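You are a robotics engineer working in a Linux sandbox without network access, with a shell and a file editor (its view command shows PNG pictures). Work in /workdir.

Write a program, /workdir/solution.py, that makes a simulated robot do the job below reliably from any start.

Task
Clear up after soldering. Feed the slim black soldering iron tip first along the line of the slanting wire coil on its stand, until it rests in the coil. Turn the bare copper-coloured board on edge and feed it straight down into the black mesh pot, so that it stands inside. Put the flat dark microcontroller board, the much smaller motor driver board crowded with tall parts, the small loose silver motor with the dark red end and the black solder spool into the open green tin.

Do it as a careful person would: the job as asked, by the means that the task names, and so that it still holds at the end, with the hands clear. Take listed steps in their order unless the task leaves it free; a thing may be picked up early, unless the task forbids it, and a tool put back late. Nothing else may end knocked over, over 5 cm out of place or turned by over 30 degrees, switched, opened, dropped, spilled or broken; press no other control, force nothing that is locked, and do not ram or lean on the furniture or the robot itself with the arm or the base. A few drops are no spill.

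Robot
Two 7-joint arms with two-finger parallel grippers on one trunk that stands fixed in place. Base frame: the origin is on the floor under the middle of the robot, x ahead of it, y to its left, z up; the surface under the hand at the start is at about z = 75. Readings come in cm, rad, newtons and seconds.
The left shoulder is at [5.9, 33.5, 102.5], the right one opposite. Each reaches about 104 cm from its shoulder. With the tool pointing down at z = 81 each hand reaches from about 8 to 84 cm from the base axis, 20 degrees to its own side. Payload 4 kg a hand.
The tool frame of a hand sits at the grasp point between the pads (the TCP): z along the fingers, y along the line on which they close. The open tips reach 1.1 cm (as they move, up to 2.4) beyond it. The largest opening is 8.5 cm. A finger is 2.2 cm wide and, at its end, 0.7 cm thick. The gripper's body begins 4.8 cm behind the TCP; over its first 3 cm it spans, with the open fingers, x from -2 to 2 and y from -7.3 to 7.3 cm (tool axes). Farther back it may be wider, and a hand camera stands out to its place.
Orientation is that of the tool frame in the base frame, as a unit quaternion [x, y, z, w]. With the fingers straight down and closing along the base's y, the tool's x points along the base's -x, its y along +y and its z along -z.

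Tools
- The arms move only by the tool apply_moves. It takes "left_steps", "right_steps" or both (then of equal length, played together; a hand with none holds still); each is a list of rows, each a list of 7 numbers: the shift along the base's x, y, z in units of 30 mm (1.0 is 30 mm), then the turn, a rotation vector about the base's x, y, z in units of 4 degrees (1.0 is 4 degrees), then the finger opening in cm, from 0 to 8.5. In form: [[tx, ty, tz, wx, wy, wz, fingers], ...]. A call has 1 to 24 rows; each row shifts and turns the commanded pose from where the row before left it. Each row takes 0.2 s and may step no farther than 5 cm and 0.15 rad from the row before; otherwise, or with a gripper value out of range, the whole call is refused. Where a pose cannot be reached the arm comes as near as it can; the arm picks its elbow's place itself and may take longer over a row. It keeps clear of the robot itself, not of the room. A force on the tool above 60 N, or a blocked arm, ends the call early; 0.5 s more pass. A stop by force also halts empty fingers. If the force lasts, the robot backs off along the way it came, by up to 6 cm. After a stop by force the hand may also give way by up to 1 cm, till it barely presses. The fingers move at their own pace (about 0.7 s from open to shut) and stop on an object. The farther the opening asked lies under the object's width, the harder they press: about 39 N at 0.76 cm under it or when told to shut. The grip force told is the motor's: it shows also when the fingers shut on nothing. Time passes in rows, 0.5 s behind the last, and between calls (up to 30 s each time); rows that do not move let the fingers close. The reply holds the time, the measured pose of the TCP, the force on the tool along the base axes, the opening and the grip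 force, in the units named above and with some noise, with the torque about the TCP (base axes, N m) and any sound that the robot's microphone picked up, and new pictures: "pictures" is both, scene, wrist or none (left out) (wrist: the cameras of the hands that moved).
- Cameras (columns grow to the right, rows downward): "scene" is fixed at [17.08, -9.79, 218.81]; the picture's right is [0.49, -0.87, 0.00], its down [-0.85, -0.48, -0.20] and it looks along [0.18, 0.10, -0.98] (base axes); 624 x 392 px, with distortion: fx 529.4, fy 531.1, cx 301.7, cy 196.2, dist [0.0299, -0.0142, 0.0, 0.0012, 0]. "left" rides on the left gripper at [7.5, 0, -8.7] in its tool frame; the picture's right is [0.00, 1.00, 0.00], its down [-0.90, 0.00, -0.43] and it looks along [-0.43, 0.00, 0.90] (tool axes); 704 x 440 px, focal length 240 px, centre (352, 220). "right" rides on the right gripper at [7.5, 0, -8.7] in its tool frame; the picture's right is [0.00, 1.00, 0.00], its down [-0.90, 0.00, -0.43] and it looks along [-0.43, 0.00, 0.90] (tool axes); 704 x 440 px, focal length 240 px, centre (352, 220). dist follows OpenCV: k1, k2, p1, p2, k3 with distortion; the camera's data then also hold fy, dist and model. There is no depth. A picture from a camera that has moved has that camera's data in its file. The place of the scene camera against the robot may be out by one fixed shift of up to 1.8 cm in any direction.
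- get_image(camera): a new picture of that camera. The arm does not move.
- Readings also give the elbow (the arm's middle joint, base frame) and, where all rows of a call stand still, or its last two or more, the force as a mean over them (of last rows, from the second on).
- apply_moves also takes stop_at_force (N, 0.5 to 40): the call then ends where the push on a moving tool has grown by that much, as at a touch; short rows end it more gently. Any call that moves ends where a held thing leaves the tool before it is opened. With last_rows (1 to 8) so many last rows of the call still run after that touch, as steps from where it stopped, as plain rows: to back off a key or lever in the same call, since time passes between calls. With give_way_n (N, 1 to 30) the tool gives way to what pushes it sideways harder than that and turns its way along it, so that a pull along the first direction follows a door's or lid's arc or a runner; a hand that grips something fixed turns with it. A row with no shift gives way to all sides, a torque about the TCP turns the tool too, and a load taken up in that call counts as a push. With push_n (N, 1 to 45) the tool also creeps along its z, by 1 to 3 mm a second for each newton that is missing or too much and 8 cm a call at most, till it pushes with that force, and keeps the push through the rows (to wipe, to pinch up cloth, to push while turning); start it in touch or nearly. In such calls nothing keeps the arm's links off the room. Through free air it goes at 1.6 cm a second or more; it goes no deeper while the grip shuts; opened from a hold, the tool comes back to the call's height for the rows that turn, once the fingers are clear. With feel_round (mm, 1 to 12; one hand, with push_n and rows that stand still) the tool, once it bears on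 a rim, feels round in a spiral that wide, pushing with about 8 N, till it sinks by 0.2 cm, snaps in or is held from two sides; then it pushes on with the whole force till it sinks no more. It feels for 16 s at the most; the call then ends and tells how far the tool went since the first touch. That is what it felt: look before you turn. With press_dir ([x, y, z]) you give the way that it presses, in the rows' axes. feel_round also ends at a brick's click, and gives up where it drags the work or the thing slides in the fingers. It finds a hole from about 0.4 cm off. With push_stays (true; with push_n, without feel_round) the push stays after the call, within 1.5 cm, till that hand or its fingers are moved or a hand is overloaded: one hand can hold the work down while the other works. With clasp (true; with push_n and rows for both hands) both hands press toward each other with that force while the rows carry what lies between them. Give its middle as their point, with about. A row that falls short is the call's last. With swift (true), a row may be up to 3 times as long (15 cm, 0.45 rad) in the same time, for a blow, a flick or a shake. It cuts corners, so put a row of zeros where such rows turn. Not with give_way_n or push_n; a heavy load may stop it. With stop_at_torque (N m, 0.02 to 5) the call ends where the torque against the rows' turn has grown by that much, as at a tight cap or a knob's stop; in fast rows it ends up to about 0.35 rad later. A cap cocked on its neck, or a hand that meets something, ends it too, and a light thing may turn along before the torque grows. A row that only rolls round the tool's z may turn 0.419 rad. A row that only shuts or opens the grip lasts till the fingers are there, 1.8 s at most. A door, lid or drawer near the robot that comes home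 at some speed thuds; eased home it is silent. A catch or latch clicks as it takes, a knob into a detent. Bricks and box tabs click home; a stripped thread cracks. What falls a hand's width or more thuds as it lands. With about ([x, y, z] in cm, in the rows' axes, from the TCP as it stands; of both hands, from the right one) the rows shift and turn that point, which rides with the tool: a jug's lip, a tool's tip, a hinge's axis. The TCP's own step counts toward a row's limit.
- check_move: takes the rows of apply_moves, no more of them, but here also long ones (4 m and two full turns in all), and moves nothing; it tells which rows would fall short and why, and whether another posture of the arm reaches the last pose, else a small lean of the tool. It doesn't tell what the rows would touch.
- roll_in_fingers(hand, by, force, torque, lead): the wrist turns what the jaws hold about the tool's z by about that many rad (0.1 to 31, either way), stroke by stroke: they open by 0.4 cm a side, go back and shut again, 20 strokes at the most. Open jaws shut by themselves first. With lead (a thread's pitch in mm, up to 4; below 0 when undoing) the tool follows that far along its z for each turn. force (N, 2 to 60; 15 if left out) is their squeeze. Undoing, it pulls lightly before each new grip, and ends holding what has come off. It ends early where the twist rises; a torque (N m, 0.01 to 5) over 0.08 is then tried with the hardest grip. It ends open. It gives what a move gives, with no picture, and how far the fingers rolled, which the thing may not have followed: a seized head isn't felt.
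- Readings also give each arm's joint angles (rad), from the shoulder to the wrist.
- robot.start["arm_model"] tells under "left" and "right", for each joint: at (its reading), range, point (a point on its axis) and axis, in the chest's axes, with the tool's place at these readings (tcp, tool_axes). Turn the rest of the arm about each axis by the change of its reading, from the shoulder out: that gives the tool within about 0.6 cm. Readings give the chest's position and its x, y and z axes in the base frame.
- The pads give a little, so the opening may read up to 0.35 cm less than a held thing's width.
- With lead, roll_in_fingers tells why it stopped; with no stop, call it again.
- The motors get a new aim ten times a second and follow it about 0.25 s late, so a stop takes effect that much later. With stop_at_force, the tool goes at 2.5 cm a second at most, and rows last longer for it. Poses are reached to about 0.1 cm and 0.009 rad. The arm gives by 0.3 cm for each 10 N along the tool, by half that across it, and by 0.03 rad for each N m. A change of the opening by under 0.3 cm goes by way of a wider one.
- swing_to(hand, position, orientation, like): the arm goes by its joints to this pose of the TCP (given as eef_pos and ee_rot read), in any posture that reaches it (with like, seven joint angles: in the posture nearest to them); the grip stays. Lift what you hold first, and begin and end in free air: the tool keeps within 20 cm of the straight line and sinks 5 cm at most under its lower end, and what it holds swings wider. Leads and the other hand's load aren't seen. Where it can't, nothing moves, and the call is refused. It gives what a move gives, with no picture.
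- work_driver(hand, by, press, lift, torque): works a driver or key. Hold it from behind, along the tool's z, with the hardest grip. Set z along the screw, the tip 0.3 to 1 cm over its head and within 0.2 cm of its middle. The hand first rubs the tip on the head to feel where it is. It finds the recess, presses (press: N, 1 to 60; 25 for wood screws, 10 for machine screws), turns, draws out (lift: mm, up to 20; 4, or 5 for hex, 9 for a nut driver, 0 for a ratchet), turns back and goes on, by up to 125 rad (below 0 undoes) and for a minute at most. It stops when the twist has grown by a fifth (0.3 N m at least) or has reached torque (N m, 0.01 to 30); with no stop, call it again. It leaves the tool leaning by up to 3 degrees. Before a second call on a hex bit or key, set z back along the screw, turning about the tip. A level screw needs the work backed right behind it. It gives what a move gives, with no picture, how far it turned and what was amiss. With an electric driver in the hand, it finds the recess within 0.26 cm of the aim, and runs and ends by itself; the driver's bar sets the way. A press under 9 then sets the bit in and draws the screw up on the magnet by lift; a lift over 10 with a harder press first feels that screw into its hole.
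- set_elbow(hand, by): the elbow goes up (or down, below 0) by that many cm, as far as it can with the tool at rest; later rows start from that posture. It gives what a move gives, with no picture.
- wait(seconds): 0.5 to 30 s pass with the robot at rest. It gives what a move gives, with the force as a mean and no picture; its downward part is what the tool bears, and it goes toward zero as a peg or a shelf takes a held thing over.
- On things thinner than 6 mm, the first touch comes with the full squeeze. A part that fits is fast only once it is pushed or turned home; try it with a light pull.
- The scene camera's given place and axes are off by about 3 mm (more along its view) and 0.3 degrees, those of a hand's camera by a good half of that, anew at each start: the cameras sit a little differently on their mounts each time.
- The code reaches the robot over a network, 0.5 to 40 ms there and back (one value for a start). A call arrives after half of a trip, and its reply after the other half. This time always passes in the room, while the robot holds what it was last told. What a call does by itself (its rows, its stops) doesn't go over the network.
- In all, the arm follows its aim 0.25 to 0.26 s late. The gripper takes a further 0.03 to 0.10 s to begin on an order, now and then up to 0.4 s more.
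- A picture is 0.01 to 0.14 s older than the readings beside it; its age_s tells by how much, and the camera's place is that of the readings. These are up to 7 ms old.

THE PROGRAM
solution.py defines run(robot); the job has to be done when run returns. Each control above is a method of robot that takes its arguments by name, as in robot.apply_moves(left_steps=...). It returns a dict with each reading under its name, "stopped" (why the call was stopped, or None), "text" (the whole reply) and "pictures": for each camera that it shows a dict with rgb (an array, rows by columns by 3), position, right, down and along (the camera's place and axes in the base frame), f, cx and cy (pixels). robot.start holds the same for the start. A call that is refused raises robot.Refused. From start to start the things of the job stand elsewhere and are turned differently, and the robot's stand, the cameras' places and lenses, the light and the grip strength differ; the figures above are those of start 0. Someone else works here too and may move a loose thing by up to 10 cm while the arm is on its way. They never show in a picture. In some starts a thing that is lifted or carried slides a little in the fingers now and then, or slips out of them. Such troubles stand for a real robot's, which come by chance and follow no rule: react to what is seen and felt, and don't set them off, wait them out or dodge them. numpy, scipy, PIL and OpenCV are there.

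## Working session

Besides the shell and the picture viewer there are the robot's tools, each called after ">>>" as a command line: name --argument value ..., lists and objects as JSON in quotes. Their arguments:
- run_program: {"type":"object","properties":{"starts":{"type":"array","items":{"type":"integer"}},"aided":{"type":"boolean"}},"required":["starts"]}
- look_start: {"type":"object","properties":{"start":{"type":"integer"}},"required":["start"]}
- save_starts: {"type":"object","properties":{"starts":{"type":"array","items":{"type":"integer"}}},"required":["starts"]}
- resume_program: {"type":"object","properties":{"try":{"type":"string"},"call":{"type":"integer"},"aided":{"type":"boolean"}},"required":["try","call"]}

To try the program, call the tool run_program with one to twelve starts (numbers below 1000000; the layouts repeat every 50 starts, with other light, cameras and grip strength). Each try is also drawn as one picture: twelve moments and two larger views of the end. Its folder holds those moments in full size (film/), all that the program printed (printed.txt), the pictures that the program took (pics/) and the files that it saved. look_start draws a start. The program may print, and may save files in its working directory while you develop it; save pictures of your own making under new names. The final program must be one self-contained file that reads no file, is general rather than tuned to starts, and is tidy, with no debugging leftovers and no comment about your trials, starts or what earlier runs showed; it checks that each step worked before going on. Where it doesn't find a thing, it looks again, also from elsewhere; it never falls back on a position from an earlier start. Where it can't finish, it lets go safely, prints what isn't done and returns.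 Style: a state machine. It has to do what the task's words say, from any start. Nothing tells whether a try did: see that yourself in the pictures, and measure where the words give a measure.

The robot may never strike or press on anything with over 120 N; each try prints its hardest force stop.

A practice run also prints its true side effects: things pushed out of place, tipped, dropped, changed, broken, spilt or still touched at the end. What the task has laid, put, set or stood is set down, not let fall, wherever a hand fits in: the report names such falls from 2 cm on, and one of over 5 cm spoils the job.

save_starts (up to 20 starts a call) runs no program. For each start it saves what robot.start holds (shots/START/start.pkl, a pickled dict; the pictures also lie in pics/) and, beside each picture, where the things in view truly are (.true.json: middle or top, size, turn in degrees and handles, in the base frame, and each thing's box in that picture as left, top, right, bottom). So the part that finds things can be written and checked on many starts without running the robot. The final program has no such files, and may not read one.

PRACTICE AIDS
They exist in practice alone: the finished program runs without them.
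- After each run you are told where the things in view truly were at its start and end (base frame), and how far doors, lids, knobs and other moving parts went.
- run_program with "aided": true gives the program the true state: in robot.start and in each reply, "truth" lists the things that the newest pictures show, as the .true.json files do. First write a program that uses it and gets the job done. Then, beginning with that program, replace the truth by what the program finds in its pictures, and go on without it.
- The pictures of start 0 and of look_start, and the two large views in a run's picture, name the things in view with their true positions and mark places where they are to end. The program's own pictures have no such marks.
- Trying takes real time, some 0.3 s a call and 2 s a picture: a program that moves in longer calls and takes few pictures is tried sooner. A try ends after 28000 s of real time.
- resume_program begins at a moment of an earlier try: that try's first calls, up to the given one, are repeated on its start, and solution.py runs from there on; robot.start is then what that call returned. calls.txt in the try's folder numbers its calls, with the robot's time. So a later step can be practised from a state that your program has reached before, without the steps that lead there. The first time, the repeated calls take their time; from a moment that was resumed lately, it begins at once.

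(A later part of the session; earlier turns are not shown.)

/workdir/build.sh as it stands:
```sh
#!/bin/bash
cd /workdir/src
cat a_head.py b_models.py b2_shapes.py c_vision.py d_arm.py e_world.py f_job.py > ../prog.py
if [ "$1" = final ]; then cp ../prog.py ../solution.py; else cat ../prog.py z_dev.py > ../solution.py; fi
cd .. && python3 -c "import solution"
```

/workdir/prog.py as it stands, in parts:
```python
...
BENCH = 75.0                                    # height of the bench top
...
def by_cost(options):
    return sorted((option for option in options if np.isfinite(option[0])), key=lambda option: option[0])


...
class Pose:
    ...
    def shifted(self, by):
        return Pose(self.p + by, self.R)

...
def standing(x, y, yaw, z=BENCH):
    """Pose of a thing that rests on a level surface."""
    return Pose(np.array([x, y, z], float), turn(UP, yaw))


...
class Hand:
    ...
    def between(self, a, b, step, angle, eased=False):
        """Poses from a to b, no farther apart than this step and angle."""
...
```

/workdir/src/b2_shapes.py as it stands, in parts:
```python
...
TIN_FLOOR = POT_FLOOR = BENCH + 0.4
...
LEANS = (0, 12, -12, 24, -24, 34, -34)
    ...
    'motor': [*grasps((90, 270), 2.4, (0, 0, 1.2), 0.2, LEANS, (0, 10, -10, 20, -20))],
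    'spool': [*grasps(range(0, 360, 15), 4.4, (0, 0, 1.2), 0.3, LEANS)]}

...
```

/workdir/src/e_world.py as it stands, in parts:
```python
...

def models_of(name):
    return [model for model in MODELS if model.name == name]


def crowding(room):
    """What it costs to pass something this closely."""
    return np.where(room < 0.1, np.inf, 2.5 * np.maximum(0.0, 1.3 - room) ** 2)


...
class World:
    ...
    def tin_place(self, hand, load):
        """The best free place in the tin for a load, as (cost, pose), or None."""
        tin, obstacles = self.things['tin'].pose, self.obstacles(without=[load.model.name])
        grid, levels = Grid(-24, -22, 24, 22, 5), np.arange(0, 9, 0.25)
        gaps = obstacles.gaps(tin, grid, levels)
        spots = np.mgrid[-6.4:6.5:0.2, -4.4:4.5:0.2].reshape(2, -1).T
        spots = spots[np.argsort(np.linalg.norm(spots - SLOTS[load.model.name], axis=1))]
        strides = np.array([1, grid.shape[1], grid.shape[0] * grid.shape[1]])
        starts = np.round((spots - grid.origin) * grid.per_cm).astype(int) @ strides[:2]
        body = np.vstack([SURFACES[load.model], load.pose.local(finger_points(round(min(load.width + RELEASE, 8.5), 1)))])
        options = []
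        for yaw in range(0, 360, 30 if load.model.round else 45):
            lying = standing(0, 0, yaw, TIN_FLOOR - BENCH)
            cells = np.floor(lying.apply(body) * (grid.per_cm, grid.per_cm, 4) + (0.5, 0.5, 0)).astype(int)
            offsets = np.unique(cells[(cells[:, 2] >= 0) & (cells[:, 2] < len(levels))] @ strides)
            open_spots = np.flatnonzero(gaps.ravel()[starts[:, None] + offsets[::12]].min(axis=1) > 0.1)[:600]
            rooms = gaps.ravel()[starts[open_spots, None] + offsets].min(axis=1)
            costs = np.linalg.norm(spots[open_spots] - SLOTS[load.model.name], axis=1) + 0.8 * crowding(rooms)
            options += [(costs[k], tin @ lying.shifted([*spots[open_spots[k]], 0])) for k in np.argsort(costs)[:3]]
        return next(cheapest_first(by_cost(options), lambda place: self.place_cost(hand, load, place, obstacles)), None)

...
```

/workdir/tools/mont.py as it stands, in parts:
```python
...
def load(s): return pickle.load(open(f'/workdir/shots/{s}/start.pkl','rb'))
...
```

```bash
cd /workdir && python3 - <<'E'
from tools.ed import *
between('e_world.py',"SLOTS = ","\n\n\ndef models_of","SLOTS = {'controller': (-4.2, 0.0), 'driver': (2.2, 3.3), 'motor': (5.8, 1.8), 'spool': (3.2, -3.3)}")
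sub('b2_shapes.py',"(0, 0, 1.2), 0.3, LEANS)]}","(0, 0, 1.2), 0.5, LEANS)]}")
sub('e_world.py','''        for yaw in range(0, 360, 30 if load.model.round else 45):
            lying = standing(0, 0, yaw, TIN_FLOOR - BENCH)
''','''        for rise, yaw in itertools.product((0, 1.5), range(0, 360, 15 if load.model.round else 45)):
            if rise and options:
                break
            lying = standing(0, 0, yaw, TIN_FLOOR - BENCH + rise)
''')
sub('e_world.py','''axis=1) + 0.8 * crowding(rooms)
            options += [(costs[k], tin @ lying.shifted([*spots[open_spots[k]], 0])) for k in np.argsort(costs)[:3]]
''','''axis=1) + 0.8 * crowding(rooms) + 3 * rise
            options += by_cost((costs[k], tin @ lying.shifted([*spots[open_spots[k]], 0])) for k in np.argsort(costs)[:3])
''')
sub('e_world.py','''            if rise and options:
                break
''','''            if rise and not yaw and options:
                break
''')
E
./build.sh; (timeout 500 python3 -m tools.plan $(seq 0 19) > /tmp/o1 & timeout 500 python3 -m tools.plan $(seq 20 39) > /tmp/o2; wait); cat /tmp/o1 /tmp/o2 | sed 's/ w[0-9.]* o[0-9.]*//g; s/lean/L/g' | cut -c1-260
```

```text
0: iro 0.8 l az0 L10; boa 0.7 l az-81 L20; con 0.0 l az18 L0 @-4.2,0.0; dri 0.0 l az-4 L0 @3.0,3.0; mot 1.9 r az111 L20 @5.8,1.8; spo 0.5 l az97 L12 @2.8,-3.4;  3s
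1: iro 0.9 l az-0 L10; boa 1.5 l az-121 L20; con 0.0 l az-99 L0 @-4.2,-0.0; dri 3.1 l az-6 L16 @3.0,2.4; mot 0.2 l az30 L0 @5.8,1.8; spo 0.5 l az39 L12 @2.8,-3.4;  3s
2: iro 0.8 l az0 L10; boa 0.1 l az-18 L20; con 0.0 l az-33 L0 @-4.2,-0.0; dri 0.0 l az-12 L0 @3.0,3.0; mot 0.2 l az71 L0 @5.8,1.8; spo 1.1 l az-77 L24 @3.2,-3.2;  2s
3: iro 0.6 l az0 L10; ASIDE board r [ 60. -18.]; boa 0.0 l az-30 L20; con 0.0 l az-46 L0 @-4.2,0.0; dri 0.2 l az-77 L0 @3.0,3.0; mot 0.6 l az14 L0 @5.8,1.8; spo 0.5 l az-73 L12 @2.8,-3.4;  3s
4: iro 0.8 l az0 L10; boa 0.0 l az11 L20; con 0.0 l az-2 L0 @-4.2,0.0; dri 0.6 l az-64 L12 @2.4,3.0; mot 0.7 l az22 L10 @5.6,1.8; spo 0.5 l az89 L12 @2.8,-3.4;  3s
5: iro 3.3 l az0 L10; boa 2.2 l az-88 L20; con 0.0 l az-33 L0 @-4.2,0.0; dri 0.0 l az-29 L0 @3.0,3.0; mot 0.2 l az-26 L0 @5.8,1.8; spo 0.5 l az-91 L12 @2.8,-3.4;  2s
6: iro 0.7 l az0 L10; boa 0.3 l az18 L20; con 0.0 l az19 L0 @-4.2,0.0; dri 0.0 l az-25 L0 @3.0,3.0; mot 1.2 l az22 L16 @6.2,1.8; spo 0.5 l az64 L12 @2.8,-3.4;  3s
7: iro 1.0 l az-0 L10; boa 0.2 l az7 L20; con 4.3 l az-13 L12 @-3.0,1.0; dri 2.5 l az2 L16 @4.4,2.2; mot 1.9 l az-22 L10 @4.2,-1.4; ASIDE spool l [60. 38.]; TROUBLE spool no grasp has room; spo 6.6 l az0 L0 @0.4,-3.6;  13s
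8: iro 0.7 l az0 L10; boa 0.6 l az-79 L20; con 0.0 l az-18 L0 @-4.2,0.0; dri 0.5 l az6 L12 @2.4,3.2; mot 3.8 l az-70 L20 @5.6,2.0; spo 0.5 l az-85 L12 @2.8,-3.4;  3s
9: iro 0.9 l az-0 L10; ASIDE board r [ 54. -30.]; boa 1.4 l az-30 L20; con 0.0 l az12 L0 @-4.2,0.0; dri 0.0 l az-93 L0 @3.0,3.0; mot 0.4 l az100 L0 @5.8,1.8; spo 0.6 l az-13 L12 @2.8,-3.4;  2s
10: ASIDE controller l [54. -2.]; iro 0.7 l az0 L10; boa 0.0 l az-100 L20; con 0.8 l az30 L12 @-2.8,-0.8; dri 1.3 l az-104 L16 @3.2,3.2; mot 1.9 l az-31 L16 @6.2,1.8; spo 0.9 l az-49 L12 @3.0,-3.4;  4s
11: iro 0.9 l az-0 L10; ASIDE board r [ 52. -10.]; boa 0.0 l az-30 L20; con 0.0 l az-28 L0 @-4.2,-0.0; dri 4.1 r az119 L24 @2.4,2.2; mot 0.9 l az65 L12 @6.0,0.2; spo 1.0 l az-5 L12 @3.0,-3.6;  7s
12: iro 0.9 l az-0 L10; boa 1.4 l az-69 L20; con 0.0 l az-114 L0 @-4.2,-0.0; dri 0.0 l az-20 L0 @3.0,3.0; mot 2.3 l az76 L31 @6.4,2.2; spo 0.5 l az-94 L12 @2.8,-3.4;  4s
13: iro 0.7 l az0 L10; boa 1.0 l az-117 L20; con 0.0 l az-48 L0 @-4.2,0.0; dri 0.0 l az16 L0 @3.0,3.0; mot 1.6 l az-41 L26 @6.4,1.8; spo 0.5 l az-56 L12 @2.8,-3.4;  3s
14: iro 0.9 l az-0 L10; ASIDE board r [ 58. -16.]; boa 0.0 l az-30 L20; con 0.0 l az-10 L0 @-4.2,-0.0; dri 0.1 l az41 L0 @3.0,3.0; mot 2.3 l az-15 L23 @6.2,2.2; spo 0.5 l az-42 L12 @2.8,-3.4;  3s
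15: iro 2.4 l az-0 L10; boa 0.0 l az-92 L20; con 0.0 l az1 L0 @-4.2,-0.0; dri 0.5 l az43 L12 @3.0,1.6; mot 3.9 l az42 L26 @5.2,-1.6; spo 5.5 l az-62 L0 @1.6,-3.6;  7s
16: iro 0.6 l az0 L10; boa 0.0 l az-103 L20; con 0.0 l az-28 L0 @-4.2,-0.0; dri 0.0 l az-5 L0 @3.0,3.0; mot 0.2 l az-37 L0 @5.8,1.8; spo 0.5 l az-82 L12 @2.8,-3.4;  2s
17: iro 0.6 l az0 L10; ASIDE board r [ 52. -22.]; boa 0.0 l az-30 L20; con 0.0 l az-73 L0 @-4.2,-0.0; dri 0.0 l az-71 L0 @3.0,3.0; mot 0.3 l az13 L0 @5.8,1.8; spo 0.5 l az81 L12 @2.8,-3.4;  3s
18: iro 0.9 l az-0 L10; ASIDE board r [ 64. -22.]; boa 1.4 l az-30 L20; con 0.0 l az9 L0 @-4.2,0.0; dri 0.5 l az-66 L12 @2.4,3.2; mot 0.0 l az2 L0 @5.6,1.4; spo 0.5 l az-75 L12 @2.8,-3.4;  2s
19: iro 1.4 l az-0 L0; ASIDE board r [ 50. -14.]; boa 0.0 l az-30 L20; con 0.0 l az-4 L0 @-4.2,0.0; dri 0.5 l az-43 L12 @2.4,3.2; mot 0.0 l az-69 L0 @5.6,1.4; spo 0.9 l az-90 L12 @2.8,-3.6;  3s
20: iro 1.4 l az-0 L0; ASIDE board r [ 56. -30.]; boa 1.5 l az-60 L20; con 0.0 l az-99 L0 @-4.2,-0.0; dri 0.6 l az-120 L10 @3.0,3.0; mot 0.2 l az-11 L0 @5.8,1.8; spo 0.5 l az-15 L12 @2.8,-3.4;  3s
21: iro 0.9 l az-0 L10; boa 0.4 l az-81 L20; con 0.7 l az-54 L12 @-3.2,-1.2; dri 0.0 l az-116 L0 @2.2,3.2; mot 1.6 l az-97 L24 @6.0,0.2; spo 1.0 l az-22 L12 @3.0,-3.6;  3s
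22: iro 0.8 l az0 L10; boa 0.0 l az-19 L20; con 3.0 l az-117 L24 @-3.4,-1.2; dri 0.0 l az-74 L0 @2.4,3.0; mot 1.1 l az31 L16 @5.8,1.8; spo 1.0 l az111 L24 @3.2,-3.2;  4s
23: iro 0.7 l az0 L10; boa 0.0 l az-27 L20; con 0.0 l az-95 L0 @-4.2,0.0; dri 1.1 l az-66 L16 @2.6,2.6; mot 2.7 l az-15 L24 @4.4,-1.0; spo 5.5 l az92 L0 @1.8,-3.6;  10s
24: iro 0.6 l az0 L10; ASIDE board r [52. -8.]; boa 0.0 l az-30 L20; con 0.0 l az-13 L0 @-4.2,-0.0; dri 1.8 l az-60 L26 @2.6,2.8; mot 1.0 l az2 L10 @4.8,0.6; spo 0.5 l az-46 L12 @2.8,-3.6;  3s
25: iro 0.9 l az-0 L10; ASIDE board r [ 42. -30.]; boa 1.1 l az-0 L20; con 0.0 l az26 L0 @-4.2,0.0; dri 1.1 l az-92 L16 @2.6,2.6; mot 1.2 l az22 L10 @4.8,0.4; spo 0.9 l az-92 L12 @2.8,-3.6;  3s
26: iro 0.9 l az-0 L10; boa 0.0 l az-121 L20; con 0.0 l az-13 L0 @-4.2,0.0; dri 1.1 l az-79 L16 @2.6,2.6; mot 1.4 l az21 L16 @4.8,-0.2; spo 1.1 l az-95 L12 @2.8,-3.4;  6s
27: iro 0.7 l az0 L10; boa 0.1 l az-16 L20; con 0.0 l az-85 L0 @-4.2,0.0; dri 1.1 l az-82 L16 @2.6,2.6; mot 1.4 l az-2 L16 @4.8,-0.2; spo 1.1 l az73 L12 @2.8,-3.4;  6s
28: iro 0.7 l az0 L10; boa 0.0 l az-133 L20; con 2.5 l az8 L0 @-4.2,-0.0; dri 0.0 l az16 L0 @3.0,3.0; mot 0.2 l az-16 L0 @5.8,1.8; spo 0.5 l az-28 L12 @2.8,-3.4;  3s
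29: iro 1.0 l az-0 L10; ASIDE board r [ 56. -20.]; boa 0.0 l az-30 L20; con 0.0 l az-86 L0 @-4.2,-0.0; dri 0.6 l az-91 L10 @3.0,3.0; mot 0.6 l az-35 L12 @6.2,0.4; spo 0.5 l az-50 L12 @2.8,-3.6;  2s
30: iro 0.6 l az0 L10; boa 0.0 l az-100 L20; con 3.2 l az-90 L0 @-0.8,0.0; dri 2.5 l az-89 L10 @5.4,2.6; mot 3.1 l az46 L10 @5.4,-2.4; ASIDE spool l [56. 44.]; TROUBLE spool no grasp has room; ASIDE spool l [56. 44.]; TROUBLE spool no grasp has room; ASIDE spo
32: iro 0.6 l az0 L10; ASIDE board r [ 40. -30.]; boa 0.0 l az-60 L20; con 0.2 l az-137 L0 @-4.2,-0.0; dri 0.0 l az27 L0 @3.0,3.0; mot 0.2 l az19 L0 @5.8,1.8; spo 1.0 l az-83 L24 @3.2,-3.2;  2s
33: iro 0.9 l az0 L10; ASIDE board r [ 50. -30.]; boa 0.7 l az-30 L20; con 0.0 l az-78 L0 @-4.2,0.0; dri 0.5 l az33 L12 @3.0,1.6; mot 3.1 l az-105 L16 @5.0,-1.0; spo 4.9 l az37 L0 @2.6,-3.6;  7s
34: iro 0.9 l az0 L10; ASIDE board r [ 48. -30.]; boa 0.4 l az-30 L20; con 0.0 l az32 L0 @-4.2,-0.0; dri 1.5 r az87 L12 @2.4,3.0; mot 0.0 l az-39 L0 @5.6,1.4; spo 1.0 l az-82 L24 @2.8,-3.6;  2s
35: iro 0.8 l az0 L10; boa 0.0 l az-103 L20; con 0.3 l az-78 L0 @-4.2,0.0; dri 1.9 l az-21 L16 @3.0,3.0; mot 1.9 l az-12 L23 @6.2,2.2; spo 0.5 l az-45 L12 @2.8,-3.4;  3s
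36: iro 0.5 l az-0 L10; ASIDE board r [ 54. -30.]; boa 1.4 l az-30 L20; con 0.0 l az-0 L0 @-4.2,0.0; dri 0.0 l az-3 L0 @3.0,3.0; mot 0.2 l az-73 L0 @5.8,1.8; spo 1.0 l az-41 L24 @3.2,-3.2;  3s
37: iro 1.4 l az-0 L0; ASIDE board r [ 52. -28.]; boa 0.5 l az-30 L20; con 0.0 l az47 L0 @-4.2,0.0; dri 0.9 l az-60 L10 @2.4,2.2; mot 4.4 l az13 L39 @6.4,3.0; spo 0.5 l az-82 L12 @2.8,-3.4;  3s
38: iro 0.9 l az-0 L10; boa 0.0 l az-36 L20; con 0.0 l az13 L0 @-4.2,-0.0; dri 1.9 l az-99 L26 @2.6,2.8; mot 1.0 l az48 L10 @4.8,0.6; spo 1.3 l az-13 L12 @2.8,-3.6;  5s
39: iro 0.9 l az-0 L10; boa 0.4 l az-66 L20; con 0.0 l az23 L0 @-4.2,0.0; dri 0.6 l az-52 L10 @2.4,2.2; mot 1.2 l az-41 L12 @6.4,0.6; spo 0.5 l az-75 L12 @2.8,-3.4;  3s
```

>>> run_program --starts '[0,2]' --aided true

```text
start 0: the program ran to its end; ended at 912 s after 672 calls; force stops 0; side effects: none; picture: runs/015_start0/film.png
truly, at the start (base frame, cm): cordless soldering iron middle [38.8, -8.8, 75.6], turned -90.0 degrees; iron stand coil top [57.0, -6.0, 76.2], turned -90.0 degrees; copper perfboard middle [50.0, -6.9, 75.1], turned -171.0 degrees; pen pot top [56.5, -43.3, 75.4], turned 31.0 degrees; microcontroller board middle [40.2, -16.8, 75.7], turned 108.0 degrees; battery tin top [50.0, 22.0, 75.4], turned -90.0 degrees; motor driver board middle [65.6, 15.9, 76.4], turned 176.0 degrees; small brushed motor middle [38.8, 19.0, 76.2], turned 21.0 degrees; solder spool middle [37.3, 36.8, 76.7], turned 97.0 degrees; battery tin middle [50.0, 22.0, 77.5], turned -90.0 degrees; iron stand middle [57.0, -8.0, 78.2], turned -90.0 degrees; clockwise propeller middle [84.1, 33.4, 98.0], turned -90.0 degrees; front right motor middle [84.1, 33.4, 94.8], turned to -0.0 degrees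 (shut 0.0, open 360.0); round data plug middle [74.2, 8.2, 77.1], turned -14.0 degrees; pitch stick middle [82.8, 12.5, 82.2], turned to 0.0 degrees (shut 0.0, open 24.0); broken propeller middle [76.3, 31.0, 75.3], turned 121.0 degrees
truly, at the end (base frame, cm): cordless soldering iron middle [57.1, -9.7, 81.1], turned -102.0 degrees; iron stand coil top [57.1, -5.9, 76.2], turned -90.0 degrees; copper perfboard middle [56.5, -43.3, 77.5], turned 166.0 degrees; pen pot top [56.5, -43.3, 75.4], turned 31.0 degrees; microcontroller board middle [50.0, 18.0, 76.1], turned -2.0 degrees; battery tin top [50.0, 22.0, 75.4], turned -90.0 degrees; motor driver board middle [65.6, 15.9, 76.4], turned 176.0 degrees; small brushed motor middle [48.1, 26.9, 76.5], turned 89.0 degrees; solder spool middle [53.5, 25.0, 77.1], turned -172.0 degrees; anticlockwise propeller middle [63.9, 58.5, 98.0], turned -90.0 degrees; front left motor middle [63.9, 58.5, 94.8], turned to 0.0 degrees (shut 0.0, open 360.0); pen pot middle [56.5, -43.3, 79.9], turned 31.0 degrees; battery tin middle [50.0, 22.0, 77.5], turned -90.0 degrees; bench brush middle [70.0, -46.0, 76.4], turned -80.0 degrees
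truly, parts that move: front right motor turns from 0 (shut) to 360 (open) degrees: -0 at the start, -0 to -0 on the way, -0 at the end; pitch stick turns from 0 (shut) to 24 (open) degrees: 0 at the start, 0 to 0 on the way, 0 at the end; front left motor turns from 0 (shut) to 360 (open) degrees: 0 at the start, 0 to 0 on the way, 0 at the end; transmitter power switch slides from 0 (shut) to 8 (open) mm: 0 at the start, 0 to 0 on the way, 0 at the end; roll gimbal turns from 0 (shut) to 24 (open) degrees: -0 at the start, -0 to -0 on the way, -0 at the end; roll trim slider slides from -8 (shut) to 8 (open) mm: -0 at the start, -0 to -0 on the way, -0 at the end; pitch trim slider slides from -8 (shut) to 8 (open) mm: -0 at the start, -0 to -0 on the way, -0 at the end; sprung minus contact slides from 0 (shut) to 5 (open) mm: -0 at the start, -0 to -0 on the way, -0 at the end
23 err [ 0.05 -0.13] -0.1
   [601] spot r2.5 v1 motor#7 0.72 seen 0.96 [38.69 17.36 75.  ] 22 err [ 0.09 -0.14] -1.5
   [608] fingers left 1.60 w2.35 g34.1 F[0.3, 0.5, 0.5] p[37.89 17.04 78.21] z[ 0.32  0.12 -0.94] az-68
[609] place_part motor/motor t=820.7 cpu=191
   [612] in_place tin True
   [616] 832.7 left stopped in row 9 (left hand): the force on the tool changed  p[48.25, 26.12, 78.6] F[-0.3, 0.9, 0.9] w2.35
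   [617] fingers left 2.95 w2.95 g0.0 F[-0.8, -0.2, -0.5] p[48.26 26.13 78.6 ] z[ 0.01  0.34 -0.94] az-1
[618] check_part motor/motor t=836.8 cpu=192
   [621] spot r2.5 v1 tin#0 0.92 seen 0.97 [49.91 22.18 75.  ] 89 err [-0.09  0.18] -1.0
   [621] spot r2.5 v1 motor#7 0.49 seen 0.97 [48.15 26.87 75.4 ] 89 err [ 0.05 -0.03] 0.1
[621] take_part spool/spool t=838.2 cpu=194
   [624] spot r2.5 v1 spool#8 0.90 seen 0.97 [37.39 36.83 75.  ] 4 err [0.09 0.03] 0.0
   [626] spot r2.5 v1 spool#8 0.91 seen 0.97 [37.39 36.88 75.  ] 4 err [0.09 0.08] -0.1
   [633] fingers left 3.60 w4.28 g22.8 F[-0.4, 1.1, -0.9] p[37.25 37.25 77.94] z[ 0.09 -0.19 -0.98] az-63
   [634] 857.2 left stopped in row 9 (left hand): the held thing left the tool;  p[37.15, 37.17, 83.54] F[0.3, -0.1, 0.5] w3.65
spool: the spool left the fingers
[634] recover spool/spool t=857.2 cpu=195
   [647] spot r3 v2 spool#8 0.88 seen 0.99 [37.1  37.13 75.  ] 4 err [0.   0.03] 0.3
[647] take_part spool/spool t=871.5 cpu=196
   [650] spot r2.5 v1 spool#8 0.90 seen 0.97 [37.18 37.1  75.  ] 3 err [0.08 0.  ] 0.4
   [652] spot r2.5 v1 spool#8 0.92 seen 0.97 [37.18 37.1  75.  ] 0 err [ 0.08 -0.  ] 0.0
   [659] fingers left 3.60 w4.35 g30.4 F[-0.4, 0.0, 0.6] p[37.04 37.42 77.78] z[ 0.07 -0.19 -0.98] az-71
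[660] place_part spool/spool t=892.0 cpu=197
   [663] in_place tin True
   [665] 903.2 left stopped in row 9 (left hand): the force on the tool changed  p[53.14, 24.97, 78.2] F[0.5, -0.4, 0.0] w4.35
   [666] fingers left 4.95 w4.93 g0.0 F[0.1, -0.6, -0.5] p[53.13 24.97 78.2 ] z[ 0.2   0.05 -0.98] az14
[667] check_part spool/spool t=907.2 cpu=198
   [670] spot r2.5 v1 tin#0 0.90 seen 0.96 [50.08 22.14 75.  ] 89 err [0.08 0.14] -0.9
   [670] spot r2.5 v1 spool#8 0.74 seen 0.97 [53.51 25.04 75.4 ] 4 err [0.01 0.04] 0.0
[670] final_check spool/spool t=908.4 cpu=199
[670] finish spool/spool t=908.4 cpu=199
Not done: driver
END copper perfboard [56.5, -43.3, 77.5] 166.0 37
END cordless soldering iron [57.1, -9.7, 81.1] -102.0 39
setbacks {'iron': 4, 'board': 1, 'driver': 7, 'motor': 1, 'spool': 1} done 5

start 2: the program ran to its end; ended at 766 s after 505 calls; force stops 0; side effects: none; picture: runs/015_start2/film.png
truly, at the start (base frame, cm): cordless soldering iron middle [38.8, -8.8, 75.6], turned -90.0 degrees; iron stand coil top [57.0, -6.0, 76.2], turned -90.0 degrees; copper perfboard middle [52.7, -24.1, 75.1], turned -108.0 degrees; pen pot top [39.1, -47.6, 75.4], turned 168.0 degrees; microcontroller board middle [46.4, -0.7, 75.7], turned -123.0 degrees; battery tin top [46.8, 22.3, 75.4], turned 130.0 degrees; motor driver board middle [56.8, 3.8, 76.4], turned 168.0 degrees; small brushed motor middle [40.3, 49.3, 76.2], turned -19.0 degrees; solder spool middle [53.5, 52.3, 76.7], turned -167.0 degrees; iron stand middle [57.0, -8.0, 78.2], turned -90.0 degrees; battery tin middle [46.8, 22.3, 77.5], turned 130.0 degrees; anticlockwise propeller middle [63.9, 58.5, 98.0], turned -90.0 degrees; front left motor middle [63.9, 58.5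, 94.8], turned to 0.0 degrees (shut 0.0, open 360.0); data cable middle [67.6, -16.2, 75.3]; clockwise propeller middle [84.1, 33.4, 98.0], turned -90.0 degrees; pen pot middle [39.1, -47.6, 79.9], turned 168.0 degrees
truly, at the end (base frame, cm): cordless soldering iron middle [42.0, -14.0, 75.6], turned -59.0 degrees; iron stand coil top [57.0, -5.9, 76.2], turned -90.0 degrees; copper perfboard middle [39.1, -47.6, 77.5], turned -177.0 degrees; pen pot top [39.1, -47.6, 75.4], turned 168.0 degrees; microcontroller board middle [49.4, 19.0, 76.1], turned -140.0 degrees; battery tin top [46.8, 22.3, 75.4], turned 130.0 degrees; motor driver board middle [56.8, 3.8, 76.4], turned 168.0 degrees; small brushed motor middle [42.1, 25.5, 76.5], turned -139.0 degrees; solder spool middle [53.5, 52.3, 76.7], turned -167.0 degrees; pen pot middle [39.1, -47.6, 79.9], turned 168.0 degrees; anticlockwise propeller middle [63.9, 58.5, 98.0], turned -90.0 degrees; front left motor middle [63.9, 58.5, 94.8], turned to 0.0 degrees (shut 0.0, open 360.0); battery tin middle [46.8, 22.3, 77.5], turned 130.0 degrees; earphone splitter middle [66.6, 32.4, 75.3], turned 165.0 degrees; bench brush middle [70.0, -46.0, 76.4], turned -80.0 degrees
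truly, parts that move: front left motor turns from 0 (shut) to 360 (open) degrees: 0 at the start, 0 to 0 on the way, 0 at the end; transmitter power switch slides from 0 (shut) to 8 (open) mm: 0 at the start, 0 to 0 on the way, 0 at the end; roll gimbal turns from 0 (shut) to 24 (open) degrees: -0 at the start, -0 to -0 on the way, -0 at the end; front right motor turns from 0 (shut) to 360 (open) degrees: -0 at the start, -0 to -0 on the way, -0 at the end; pitch stick turns from 0 (shut) to 24 (open) degrees: 0 at the start, 0 to 0 on the way, 0 at the end; right channel knob turns from 0 (shut) to 270 (open) degrees: 0 at the start, 0 to 0 on the way, 0 at the end; pitch trim slider slides from -8 (shut) to 8 (open) mm: -0 at the start, -0 to -0 on the way, -0 at the end; sprung minus contact slides from 0 (shut) to 5 (open) mm: -0 at the start, -0 to -0 on the way, -0 at the end
all short: row 5, 6 (row 5: joint 6, 7 at its end (1 is at the shoulder); short by 8.3 cm and 0.681 rad; another posture of the arm reaches the last pose
   [497] check left hand would fall short: row 4, 5, 6 (row 4: joint 6, 7 at its end (1 is at the shoulder); short by 1.2 cm and 0.105 rad; another posture of the arm reaches the last p
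spool: no clear way for the left hand
[497] recover spool/spool t=706.2 cpu=223
[497] take_part spool/spool t=706.2 cpu=223
   [498] check left hand would fall short: row 4, 5 (row 4: joint 6, 7 at its end (1 is at the shoulder); short by 9.4 cm and 0.698 rad; another posture of the arm reaches the last pose
   [499] check left hand would fall short: row 5, 6 (row 5: joint 6, 7 at its end (1 is at the shoulder); short by 8.3 cm and 0.681 rad; another posture of the arm reaches the last pose
   [500] check left hand would fall short: row 4, 5, 6 (row 4: joint 6, 7 at its end (1 is at the shoulder); short by 1.2 cm and 0.105 rad; another posture of the arm reaches the last p
spool: no clear way for the left hand
[500] recover spool/spool t=706.2 cpu=230
[500] take_part spool/spool t=706.2 cpu=231
   [501] check left hand would fall short: row 4, 5 (row 4: joint 6, 7 at its end (1 is at the shoulder); short by 9.4 cm and 0.698 rad; another posture of the arm reaches the last pose
   [502] check left hand would fall short: row 5, 6 (row 5: joint 6, 7 at its end (1 is at the shoulder); short by 8.3 cm and 0.681 rad; another posture of the arm reaches the last pose
   [503] check left hand would fall short: row 4, 5, 6 (row 4: joint 6, 7 at its end (1 is at the shoulder); short by 1.2 cm and 0.105 rad; another posture of the arm reaches the last p
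spool: no clear way for the left hand
[503] recover spool/spool t=706.2 cpu=237
driver: no grasp has room
[503] recover driver/driver t=706.2 cpu=237
driver: no grasp has room
[503] recover driver/driver t=706.2 cpu=237
driver: no grasp has room
[503] recover driver/driver t=706.2 cpu=238
driver: no grasp has room
[503] recover driver/driver t=706.2 cpu=238
driver: no grasp has room
[503] recover driver/driver t=706.2 cpu=238
driver: no grasp has room
[503] recover driver/driver t=706.2 cpu=238
[503] final_check driver/driver t=706.2 cpu=238
[503] finish driver/driver t=706.2 cpu=238
Not done: iron, driver, spool
END copper perfboard [39.1, -47.6, 77.5] -177.0 37
END cordless soldering iron [42.0, -14.0, 75.6] -59.0 90
setbacks {'iron': 7, 'board': 1, 'driver': 7, 'spool': 7} done 3
```

```bash
cd /workdir; cut -c1-190 runs/015_start0/printed.txt | head -215
```

```text
[0] survey survey/None t=0.0 cpu=0
   survey tin#0 0.88 seen 1.00 [50.03 22.1  75.  ] 90 err [0.03 0.1 ] -0.0
   survey pot#2 0.59 seen 1.00 [ 56.3  -43.43  75.  ] 2 err [-0.2  -0.13] -0.2
   survey stand#3 0.66 seen 1.00 [56.98 -8.17 75.  ] -90 err [-0.02 -0.17] -0.3
   survey board#1 0.92 seen 1.00 [50.03 -7.07 75.  ] 9 err [ 0.03 -0.17] -0.3
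   survey iron#4 0.51 seen 1.00 [38.74 -8.89 75.  ] -1 err [-0.06 -0.09] -1.2
   survey motor#7 0.68 seen 1.00 [39.05 18.8  75.  ] 21 err [ 0.25 -0.2 ] 0.0
   survey spool#8 0.79 seen 0.99 [37.44 36.77 75.  ] 1 err [ 0.14 -0.03] 0.4
   survey controller#5 0.50 seen 1.00 [ 40.14 -16.95  75.  ] 108 err [-0.06 -0.15] -0.5
   survey driver#6 0.58 seen 0.99 [ 81.12 -37.65  75.  ] 0 err [ 15.52 -53.55] -175.8
   clutter 4452 spots 220
   mount right [-0.11  0.05 -0.01] [ 0.42  0.25 -0.71]
   mount left [-0.04  0.18  0.16] [ 0.06 -0.36  0.88]
[100] take_iron iron/iron t=141.4 cpu=105
   [109] spot r2.5 v3 stand#3 0.86 seen 0.99 [57.   -7.96 75.  ] -91 err [0.   0.04] -0.8
   [112] spot r2.5 v1 iron#4 0.80 seen 0.97 [38.8  -8.71 75.  ] -1 err [0.   0.09] -0.7
   [114] spot r2.5 v1 iron#4 0.79 seen 0.95 [38.76 -8.84 75.  ] 1 err [-0.04 -0.04] 0.7
   [122] fingers left 0.40 w1.17 g27.8 F[-0.8, 0.1, 0.7] p[37.49 -8.87 77.65] z[ 0.17  0.01 -0.99] az1
iron: the iron left the fingers
[123] recover iron/iron t=187.9 cpu=108
   [124] 188.9 left stopped in row 3 (left hand): the held thing left the tool;  p[37.35, -9.01, 81.17] F[-0.2, -0.6, 0.3] w0.31
iron: the left arm was stopped
[124] recover iron/iron t=188.9 cpu=108
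   [138] spot r3 v2 iron#4 0.52 seen 0.98 [ 39.56 -10.14  75.  ] 179 err [0.46 0.06] -2.6
[138] take_iron iron/iron t=203.8 cpu=111
   [147] spot r2.5 v3 stand#3 0.85 seen 0.99 [57.03 -7.97 75.  ] -90 err [0.03 0.03] -0.2
   [151] spot r2.5 v1 iron#4 0.75 seen 0.97 [ 39.21 -10.24  75.  ] 2 err [ 0.11 -0.04] 179.6
   [155] spot r2.5 v1 iron#4 0.51 seen 0.97 [ 39.68 -10.05  75.  ] 180 err [0.58 0.15] -2.0
   [159] spot r2.5 v1 iron#4 0.67 seen 0.97 [ 39.26 -10.33  75.  ] 3 err [ 0.16 -0.13] -179.3
   [163] spot r2.5 v1 iron#4 0.52 seen 0.97 [ 39.38 -10.08  75.  ] -180 err [0.28 0.12] -1.9
   [167] spot r2.5 v1 iron#4 0.64 seen 0.97 [ 39.2  -10.22  75.  ] 2 err [ 0.1  -0.02] -179.9
iron: the iron does not stay put
[167] recover iron/iron t=265.6 cpu=117
[167] take_iron iron/iron t=265.6 cpu=117
   [177] spot r2.5 v3 stand#3 0.85 seen 0.99 [57.   -7.95 75.  ] -91 err [0.   0.05] -0.9
   [180] spot r2.5 v1 iron#4 0.50 seen 0.97 [ 39.17 -10.07  75.  ] 180 err [0.07 0.13] -2.1
   [184] spot r2.5 v1 iron#4 0.55 seen 0.97 [ 39.16 -10.32  75.  ] 3 err [ 0.06 -0.12] -179.2
   [188] spot r2.5 v1 iron#4 0.53 seen 0.97 [ 39.13 -10.06  75.  ] -180 err [0.03 0.14] -2.0
   [192] spot r2.5 v1 iron#4 0.57 seen 0.97 [ 39.01 -10.24  75.  ] 2 err [-0.09 -0.04] -179.6
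   [196] spot r2.5 v1 iron#4 0.73 seen 0.97 [ 39.1  -10.27  75.  ] 3 err [-0.   -0.07] -178.5
   [198] spot r2.5 v1 iron#4 0.82 seen 0.96 [ 39.1  -10.13  75.  ] 2 err [0.   0.07] 179.6
   [204] fingers left 0.40 w1.15 g27.8 F[0.2, -0.1, 0.3] p[ 37.66 -10.14  77.72] z[ 0.17  0.01 -0.98] az1
[205] feed_iron iron/iron t=334.0 cpu=125
   [212] 349.1 left stopped in row 23 (left hand): the force on the tool changed p[56.41, -10.48, 86.07] F[-0.2, -0.6, 0.1] w1.15
   [220] spot r2.5 v2 stand#3 0.10 seen 0.88 [54.32 -8.16 75.  ] 97 err [-2.68 -0.16] -173.0
   [220] spot r14 v2 stand#3 0.17 seen 0.96 [53.44 -7.12 75.  ] 77 err [-3.56  0.88] 167.3
   [235] spot r3 v2 stand#3 0.28 seen 0.54 [56.81 -9.43 75.  ] -1 err [-0.19 -1.43] 88.6
   [242] spot r3 v2 stand#3 0.25 seen 0.61 [76.75 15.78 75.  ] -115 err [19.75 23.78] -24.6
   [248] spot r3 v2 stand#3 0.11 seen 0.59 [67.02 15.67 75.  ] 173 err [10.02 23.67] -97.1
iron: the stand is not to be found
[248] recover iron/iron t=397.7 cpu=132
   [255] 410.1 left stopped in row 7 (left hand): the force on the tool changed  p[40.03, 5.51, 77.99] F[0.3, 0.3, 0.2] w1.12
   [256] fingers left 1.72 w1.74 g0.1 F[-0.1, -0.5, 0.0] p[40.02  5.5  77.99] z[ 0.   -0.17 -0.98] az-90
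   [333] spot r3 v2 stand#3 0.88 seen 0.99 [57.01 -7.91 75.  ] -91 err [0.01 0.09] -0.8
[333] take_iron iron/iron t=484.5 cpu=143
   [342] spot r2.5 v3 stand#3 0.85 seen 0.99 [57.01 -7.94 75.  ] -91 err [0.01 0.06] -0.9
   [346] spot r2.5 v1 iron#4 0.65 seen 0.97 [40.03  3.95 75.  ] -90 err [ 0.03 -0.05] 179.6
   [348] spot r2.5 v1 iron#4 0.64 seen 0.96 [40.    4.04 75.  ] -90 err [0.   0.04] 179.7
   [357] fingers left 0.40 w1.16 g27.7 F[0.1, -0.3, 0.2] p[39.94  5.46 77.59] z[ 0.   -0.18 -0.98] az-90
[358] feed_iron iron/iron t=521.2 cpu=147
   [368] 545.0 left stopped in row 14 (left hand): the force on the tool changed p[56.49, -8.75, 83.52] F[-0.6, -0.5, 1.0] w1.16
   [370] fingers left 2.36 w2.37 g0.1 F[0.0, 0.2, 0.8] p[56.52 -8.86 83.53] z[ 0.25 -0.68 -0.69] az98
[371] check_iron iron/iron t=548.8 cpu=147
[376] take_board board/board t=556.0 cpu=148
   [379] spot r2.5 v1 board#1 0.99 seen 0.97 [50.1  -6.88 75.  ] 8 err [0.1  0.02] -0.8
   [381] spot r2.5 v1 board#1 0.99 seen 0.97 [50.07 -6.87 75.  ] 8 err [0.07 0.03] -0.8
   TRUTH copper perfboard [50.0, -6.9, 75.1] -> [44.2, -3.9, 75.1] -174.0 0
   [385] 568.6 left stopped in row 10 (left hand): the force on the tool changed p[50.14, -7.18, 77.21] F[0.6, 0.3, 1.0] w5.77
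   [386] fingers left 4.20 w4.22 g0.3 F[-0.4, 0.3, 4.3] p[50.19 -7.17 77.45] z[ 0.05 -0.34 -0.94] az-82
   [387] fingers left 5.70 w5.76 g0.1 F[0.7, 0.2, -0.2] p[50.18 -7.16 77.45] z[ 0.05 -0.34 -0.94] az-82
board: the fingers missed the board
[387] recover board/board t=571.7 cpu=148
[388] take_board board/board t=573.5 cpu=148
   [391] spot r2.5 v1 board#1 0.98 seen 0.66 [44.31 -3.77 75.  ] 5 err [0.11 0.13] -0.8
   [394] spot r2.5 v1 board#1 0.99 seen 0.97 [44.26 -3.87 75.  ] 5 err [0.06 0.03] -0.8
   [396] spot r2.5 v1 board#1 0.99 seen 0.97 [44.24 -3.81 75.  ] 5 err [0.04 0.09] -0.7
   [401] 585.0 left stopped in row 9 (left hand): the force on the tool changed  p[44.25, -4.11, 77.19] F[0.5, -0.1, 1.0] w5.76
   [402] fingers left 4.20 w4.94 g30.4 F[-0.3, 0.4, 4.9] p[44.28 -4.14 77.36] z[ 0.03 -0.34 -0.94] az-85
[403] hand_over board/board t=587.9 cpu=150
   [408] in_grip 0.88 moved [ 0.65  0.   -1.08] 14.3
   [415] fingers right 0.00 w0.38 g33.9 F[1.7, -3.9, 0.2] p[40.06 -5.7  84.38] z[-0.    0.89 -0.45] az0
   [416] fingers left 6.44 w6.45 g0.0 F[0.2, 0.6, 0.7] p[40.02 -0.69 83.83] z[ 0.01 -0.86 -0.5 ] az-90
[421] feed_board board/board t=616.6 cpu=154
   [425] spot r2.5 v1 pot#2 0.66 seen 0.78 [ 56.57 -43.43  75.  ] 4 err [ 0.07 -0.13] 0.4
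   [432] 637.9 right stopped in row 20 (right hand): the force on the tool change p[56.61, -43.41, 83.2] F[0.5, 1.2, 0.6] w0.17
   [433] fingers right 0.67 w0.62 g0.0 F[0.1, 0.1, 0.8] p[ 56.61 -43.41  83.2 ] z[-0. -0. -1.] az0
   TRUTH copper perfboard [56.6, -43.3, 78.7] -> [56.5, -43.3, 77.5] 166.0 37
[434] check_board board/board t=642.3 cpu=155
[435] take_part controller/controller t=642.3 cpu=155
   [440] spot r2.5 v1 controller#5 0.74 seen 0.97 [ 40.15 -16.75  75.  ] 108 err [-0.05  0.05] -0.1
   [442] spot r2.5 v1 controller#5 0.62 seen 0.96 [ 40.1  -16.76  75.  ] 110 err [-0.1   0.04] 1.9
   [450] fingers left 4.80 w5.56 g30.1 F[-0.5, -0.1, 3.6] p[ 39.83 -16.94  77.23] z[ 0.01  0.   -1.  ] az20
[451] place_part controller/controller t=664.3 cpu=156
   [455] in_place tin True
   [458] 677.5 left stopped in row 8 (left hand): the force on the tool changed  p[49.98, 18.38, 77.67] F[0.3, 0.9, 0.1] w5.52
   [459] fingers left 6.12 w6.1 g0.1 F[-0.5, 0.4, -0.5] p[49.98 18.38 77.67] z[-0.   -0.01 -1.  ] az-90
[460] check_part controller/controller t=681.3 cpu=158
   [463] spot r2.5 v1 tin#0 0.94 seen 0.95 [49.91 22.17 75.  ] 89 err [-0.09  0.17] -0.8
   [463] spot r2.5 v1 controller#5 0.48 seen 0.97 [49.97 18.03 75.4 ] -3 err [-0.03  0.03] -0.7
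[463] take_part driver/driver t=682.8 cpu=159
   [468] spot r2.5 v1 driver#6 0.53 seen 0.97 [ 80.68 -37.7   75.  ] 18 err [ 15.08 -53.6 ] -158.4
   [471] spot r2.5 v1 driver#6 0.47 seen 0.97 [ 81.9  -37.54  75.  ] -1 err [ 16.3  -53.44] -176.9
   [474] spot r2.5 v1 driver#6 0.53 seen 0.97 [ 80.36 -37.89  75.  ] 14 err [ 14.76 -53.79] -161.5
   [477] spot r2.5 v1 driver#6 0.50 seen 0.97 [ 81.46 -37.64  75.  ] 0 err [ 15.86 -53.54] -175.5
   [480] spot r2.5 v1 driver#6 0.51 seen 0.97 [ 80.25 -37.89  75.  ] 14 err [ 14.65 -53.79] -162.0
driver: the driver does not stay put
[480] recover driver/driver t=701.2 cpu=164
[480] take_part driver/driver t=701.2 cpu=164
   [483] spot r2.5 v1 driver#6 0.47 seen 0.97 [ 81.66 -37.44  75.  ] 2 err [ 16.06 -53.34] -173.8
   [486] spot r2.5 v1 driver#6 0.52 seen 0.97 [ 80.33 -37.87  75.  ] 13 err [ 14.73 -53.77] -162.7
   [489] spot r2.5 v1 driver#6 0.48 seen 0.97 [ 81.84 -37.43  75.  ] 2 err [ 16.24 -53.33] -174.4
   [492] spot r2.5 v1 driver#6 0.54 seen 0.97 [ 80.66 -37.72  75.  ] 18 err [ 15.06 -53.62] -157.9
   [495] spot r2.5 v1 driver#6 0.52 seen 0.97 [ 81.47 -37.63  75.  ] 1 err [ 15.87 -53.53] -175.3
driver: the driver does not stay put
[495] recover driver/driver t=712.8 cpu=168
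[495] take_part driver/driver t=712.8 cpu=169
   [498] spot r2.5 v1 driver#6 0.52 seen 0.97 [ 80.3  -37.89  75.  ] 14 err [ 14.7  -53.79] -162.0
   [501] spot r2.5 v1 driver#6 0.52 seen 0.97 [ 81.48 -37.57  75.  ] 0 err [ 15.88 -53.47] -175.7
   [504] spot r2.5 v1 driver#6 0.51 seen 0.97 [ 80.31 -37.9   75.  ] 14 err [ 14.71 -53.8 ] -161.9
   [507] spot r2.5 v1 driver#6 0.47 seen 0.97 [ 81.99 -37.38  75.  ] 1 err [ 16.39 -53.28] -174.7
   [510] spot r2.5 v1 driver#6 0.53 seen 0.96 [ 80.58 -37.74  75.  ] 21 err [ 14.98 -53.64] -155.0
driver: the driver does not stay put
[510] recover driver/driver t=722.6 cpu=172
[510] take_part driver/driver t=722.6 cpu=172
   [513] spot r2.5 v1 driver#6 0.49 seen 0.97 [ 81.62 -37.53  75.  ] -1 err [ 16.02 -53.43] -177.2
   [516] spot r2.5 v1 driver#6 0.51 seen 0.97 [ 80.32 -37.86  75.  ] 12 err [ 14.72 -53.76] -163.6
   [519] spot r2.5 v1 driver#6 0.49 seen 0.97 [ 81.5  -37.59  75.  ] -0 err [ 15.9  -53.49] -176.3
   [522] spot r2.5 v1 driver#6 0.51 seen 0.97 [ 80.46 -37.85  75.  ] 18 err [ 14.86 -53.75] -158.4
   [525] spot r2.5 v1 driver#6 0.48 seen 0.97 [ 81.35 -37.65  75.  ] 3 err [ 15.75 -53.55] -173.2
driver: the driver does not stay put
[525] recover driver/driver t=734.0 cpu=176
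[525] take_part driver/driver t=734.0 cpu=177
   [528] spot r2.5 v1 driver#6 0.50 seen 0.97 [ 80.22 -37.97  75.  ] 16 err [ 14.62 -53.87] -159.7
   [531] spot r2.5 v1 driver#6 0.51 seen 0.97 [ 81.74 -37.5   75.  ] -1 err [ 16.14 -53.4 ] -177.3
   [534] spot r2.5 v1 driver#6 0.50 seen 0.96 [ 80.44 -37.83  75.  ] 12 err [ 14.84 -53.73] -163.8
   [537] spot r2.5 v1 driver#6 0.48 seen 0.97 [ 81.37 -37.66  75.  ] 1 err [ 15.77 -53.56] -175.4
   [540] spot r2.5 v1 driver#6 0.48 seen 0.97 [ 80.27 -37.86  75.  ] 13 err [ 14.67 -53.76] -163.1
driver: the driver does not stay put
[540] recover driver/driver t=745.3 cpu=181
[540] take_part driver/driver t=745.3 cpu=181
   [543] spot r2.5 v1 driver#6 0.47 seen 0.97 [ 81.95 -37.42  75.  ] 1 err [ 16.35 -53.32] -175.4
   [546] spot r2.5 v1 driver#6 0.53 seen 0.97 [ 80.7 -37.7  75. ] 16 err [ 15.1 -53.6] -159.5
   [549] spot r2.5 v1 driver#6 0.48 seen 0.97 [ 82.02 -37.48  75.  ] 0 err [ 16.42 -53.38] -175.9
   [552] spot r2.5 v1 driver#6 0.56 seen 0.96 [ 80.69 -37.8   75.  ] 16 err [ 15.09 -53.7 ] -159.7
   [555] spot r2.5 v1 driver#6 0.50 seen 0.97 [ 81.6  -37.58  75.  ] -0 err [ 16.   -53.48] -176.2
driver: the driver does not stay put
[555] recover driver/driver t=756.1 cpu=184
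[555] take_part driver/driver t=756.1 cpu=185
   [558] spot r2.5 v1 driver#6 0.53 seen 0.97 [ 80.35 -37.86  75.  ] 13 err [ 14.75 -53.76] -162.7
   [561] spot r2.5 v1 driver#6 0.49 seen 0.97 [ 81.81 -37.41  75.  ] 2 err [ 16.21 -53.31] -173.8
   [564] spot r2.5 v1 driver#6 0.53 seen 0.97 [ 80.71 -37.7   75.  ] 18 err [ 15.11 -53.6 ] -157.8
   [567] spot r2.5 v1 driver#6 0.48 seen 0.97 [ 81.91 -37.55  75.  ] -0 err [ 16.31 -53.45] -176.1
   [570] spot r2.5 v1 driver#6 0.54 seen 0.96 [ 80.4  -37.89  75.  ] 14 err [ 14.8  -53.79] -161.9
driver: the driver does not stay put
[570] recover driver/driver t=766.0 cpu=187
[570] take_part motor/motor t=766.0 cpu=188
   [575] spot r2.5 v1 motor#7 0.78 seen 0.96 [38.85 18.88 75.  ] 20 err [ 0.05 -0.12] -0.6
   [577] spot r2.5 v1 motor#7 0.75 seen 0.96 [38.83 18.78 75.  ] 18 err [ 0.03 -0.22] -3.2
   [582] fingers left 1.60 w2.23 g22.8 F[0.0, 0.3, 0.0] p[38.23 18.58 78.19] z[ 0.33  0.11 -0.94] az-72
   [583] 786.7 left stopped in row 10 (left hand): the held thing left the tool; p[36.04, 17.95, 83.95] F[0.0, -0.4, 0.9] w1.54
motor: the motor left the fingers
[583] recover motor/motor t=786.7 cpu=189
   [596] spot r3 v2 motor#7 0.67 seen 0.99 [38.67 17.57 75.  ] 22 err [0.07 0.07] -1.4
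[596] take_part motor/motor t=800.5 cpu=190
   [599] spot r2.5 v1 motor#7 0.78 seen 0.96 [38.65 17.37 75.  ] 23 err [ 0.05 -0.13] -0.1
   [601] spot r2.5 v1 motor#7 0.72 seen 0.96 [38.69 17.36 75.  ] 22 err [ 0.09 -0.14] -1.5
   [608] fingers left 1.60 w2.35 g34.1 F[0.3, 0.5, 0.5] p[37.89 17.04 78.21] z[ 0.32  0.12 -0.94] az-68
[609] place_part motor/motor t=820.7 cpu=191
   [612] in_place tin True
   [616] 832.7 left stopped in row 9 (left hand): the force on the tool changed  p[48.25, 26.12, 78.6] F[-0.3, 0.9, 0.9] w2.35
   [617] fingers left 2.95 w2.95 g0.0 F[-0.8, -0.2, -0.5] p[48.26 26.13 78.6 ] z[ 0.01  0.34 -0.94] az-1
[618] check_part motor/motor t=836.8 cpu=192
   [621] spot r2.5 v1 tin#0 0.92 seen 0.97 [49.91 22.18 75.  ] 89 err [-0.09  0.18] -1.0
   [621] spot r2.5 v1 motor#7 0.49 seen 0.97 [48.15 26.87 75.4 ] 89 err [ 0.05 -0.03] 0.1
[621] take_part spool/spool t=838.2 cpu=194
   [624] spot r2.5 v1 spool#8 0.90 seen 0.97 [37.39 36.83 75.  ] 4 err [0.09 0.03] 0.0
   [626] spot r2.5 v1 spool#8 0.91 seen 0.97 [37.39 36.88 75.  ] 4 err [0.09 0.08] -0.1
   [633] fingers left 3.60 w4.28 g22.8 F[-0.4, 1.1, -0.9] p[37.25 37.25 77.94] z[ 0.09 -0.19 -0.98] az-63
   [634] 857.2 left stopped in row 9 (left hand): the held thing left the tool;  p[37.15, 37.17, 83.54] F[0.3, -0.1, 0.5] w3.65
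spool: the spool left the fingers
[634] recover spool/spool t=857.2 cpu=195
   [647] spot r3 v2 spool#8 0.88 seen 0.99 [37.1  37.13 75.  ] 4 err [0.   0.03] 0.3
[647] take_part spool/spool t=871.5 cpu=196
   [650] spot r2.5 v1 spool#8 0.90 seen 0.97 [37.18 37.1  75.  ] 3 err [0.08 0.  ] 0.4
   [652] spot r2.5 v1 spool#8 0.92 seen 0.97 [37.18 37.1  75.  ] 0 err [ 0.08 -0.  ] 0.0
   [659] fingers left 3.60 w4.35 g30.4 F[-0.4, 0.0, 0.6] p[37.04 37.42 77.78] z[ 0.07 -0.19 -0.98] az-71
[660] place_part spool/spool t=892.0 cpu=197
   [663] in_place tin True
   [665] 903.2 left stopped in row 9 (left hand): the force on the tool changed  p[53.14, 24.97, 78.2] F[0.5, -0.4, 0.0] w4.35
   [666] fingers left 4.95 w4.93 g0.0 F[0.1, -0.6, -0.5] p[53.13 24.97 78.2 ] z[ 0.2   0.05 -0.98] az14
[667] check_part spool/spool t=907.2 cpu=198
   [670] spot r2.5 v1 tin#0 0.90 seen 0.96 [50.08 22.14 75.  ] 89 err [0.08 0.14] -0.9
   [670] spot r2.5 v1 spool#8 0.74 seen 0.97 [53.51 25.04 75.4 ] 4 err [0.01 0.04] 0.0
[670] final_check spool/spool t=908.4 cpu=199
[670] finish spool/spool t=908.4 cpu=199
Not done: driver
END copper perfboard [56.5, -43.3, 77.5] 166.0 37
END cordless soldering iron [57.1, -9.7, 81.1] -102.0 39
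setbacks {'iron': 4, 'board': 1, 'driver': 7, 'motor': 1, 'spool': 1} done 5 
```

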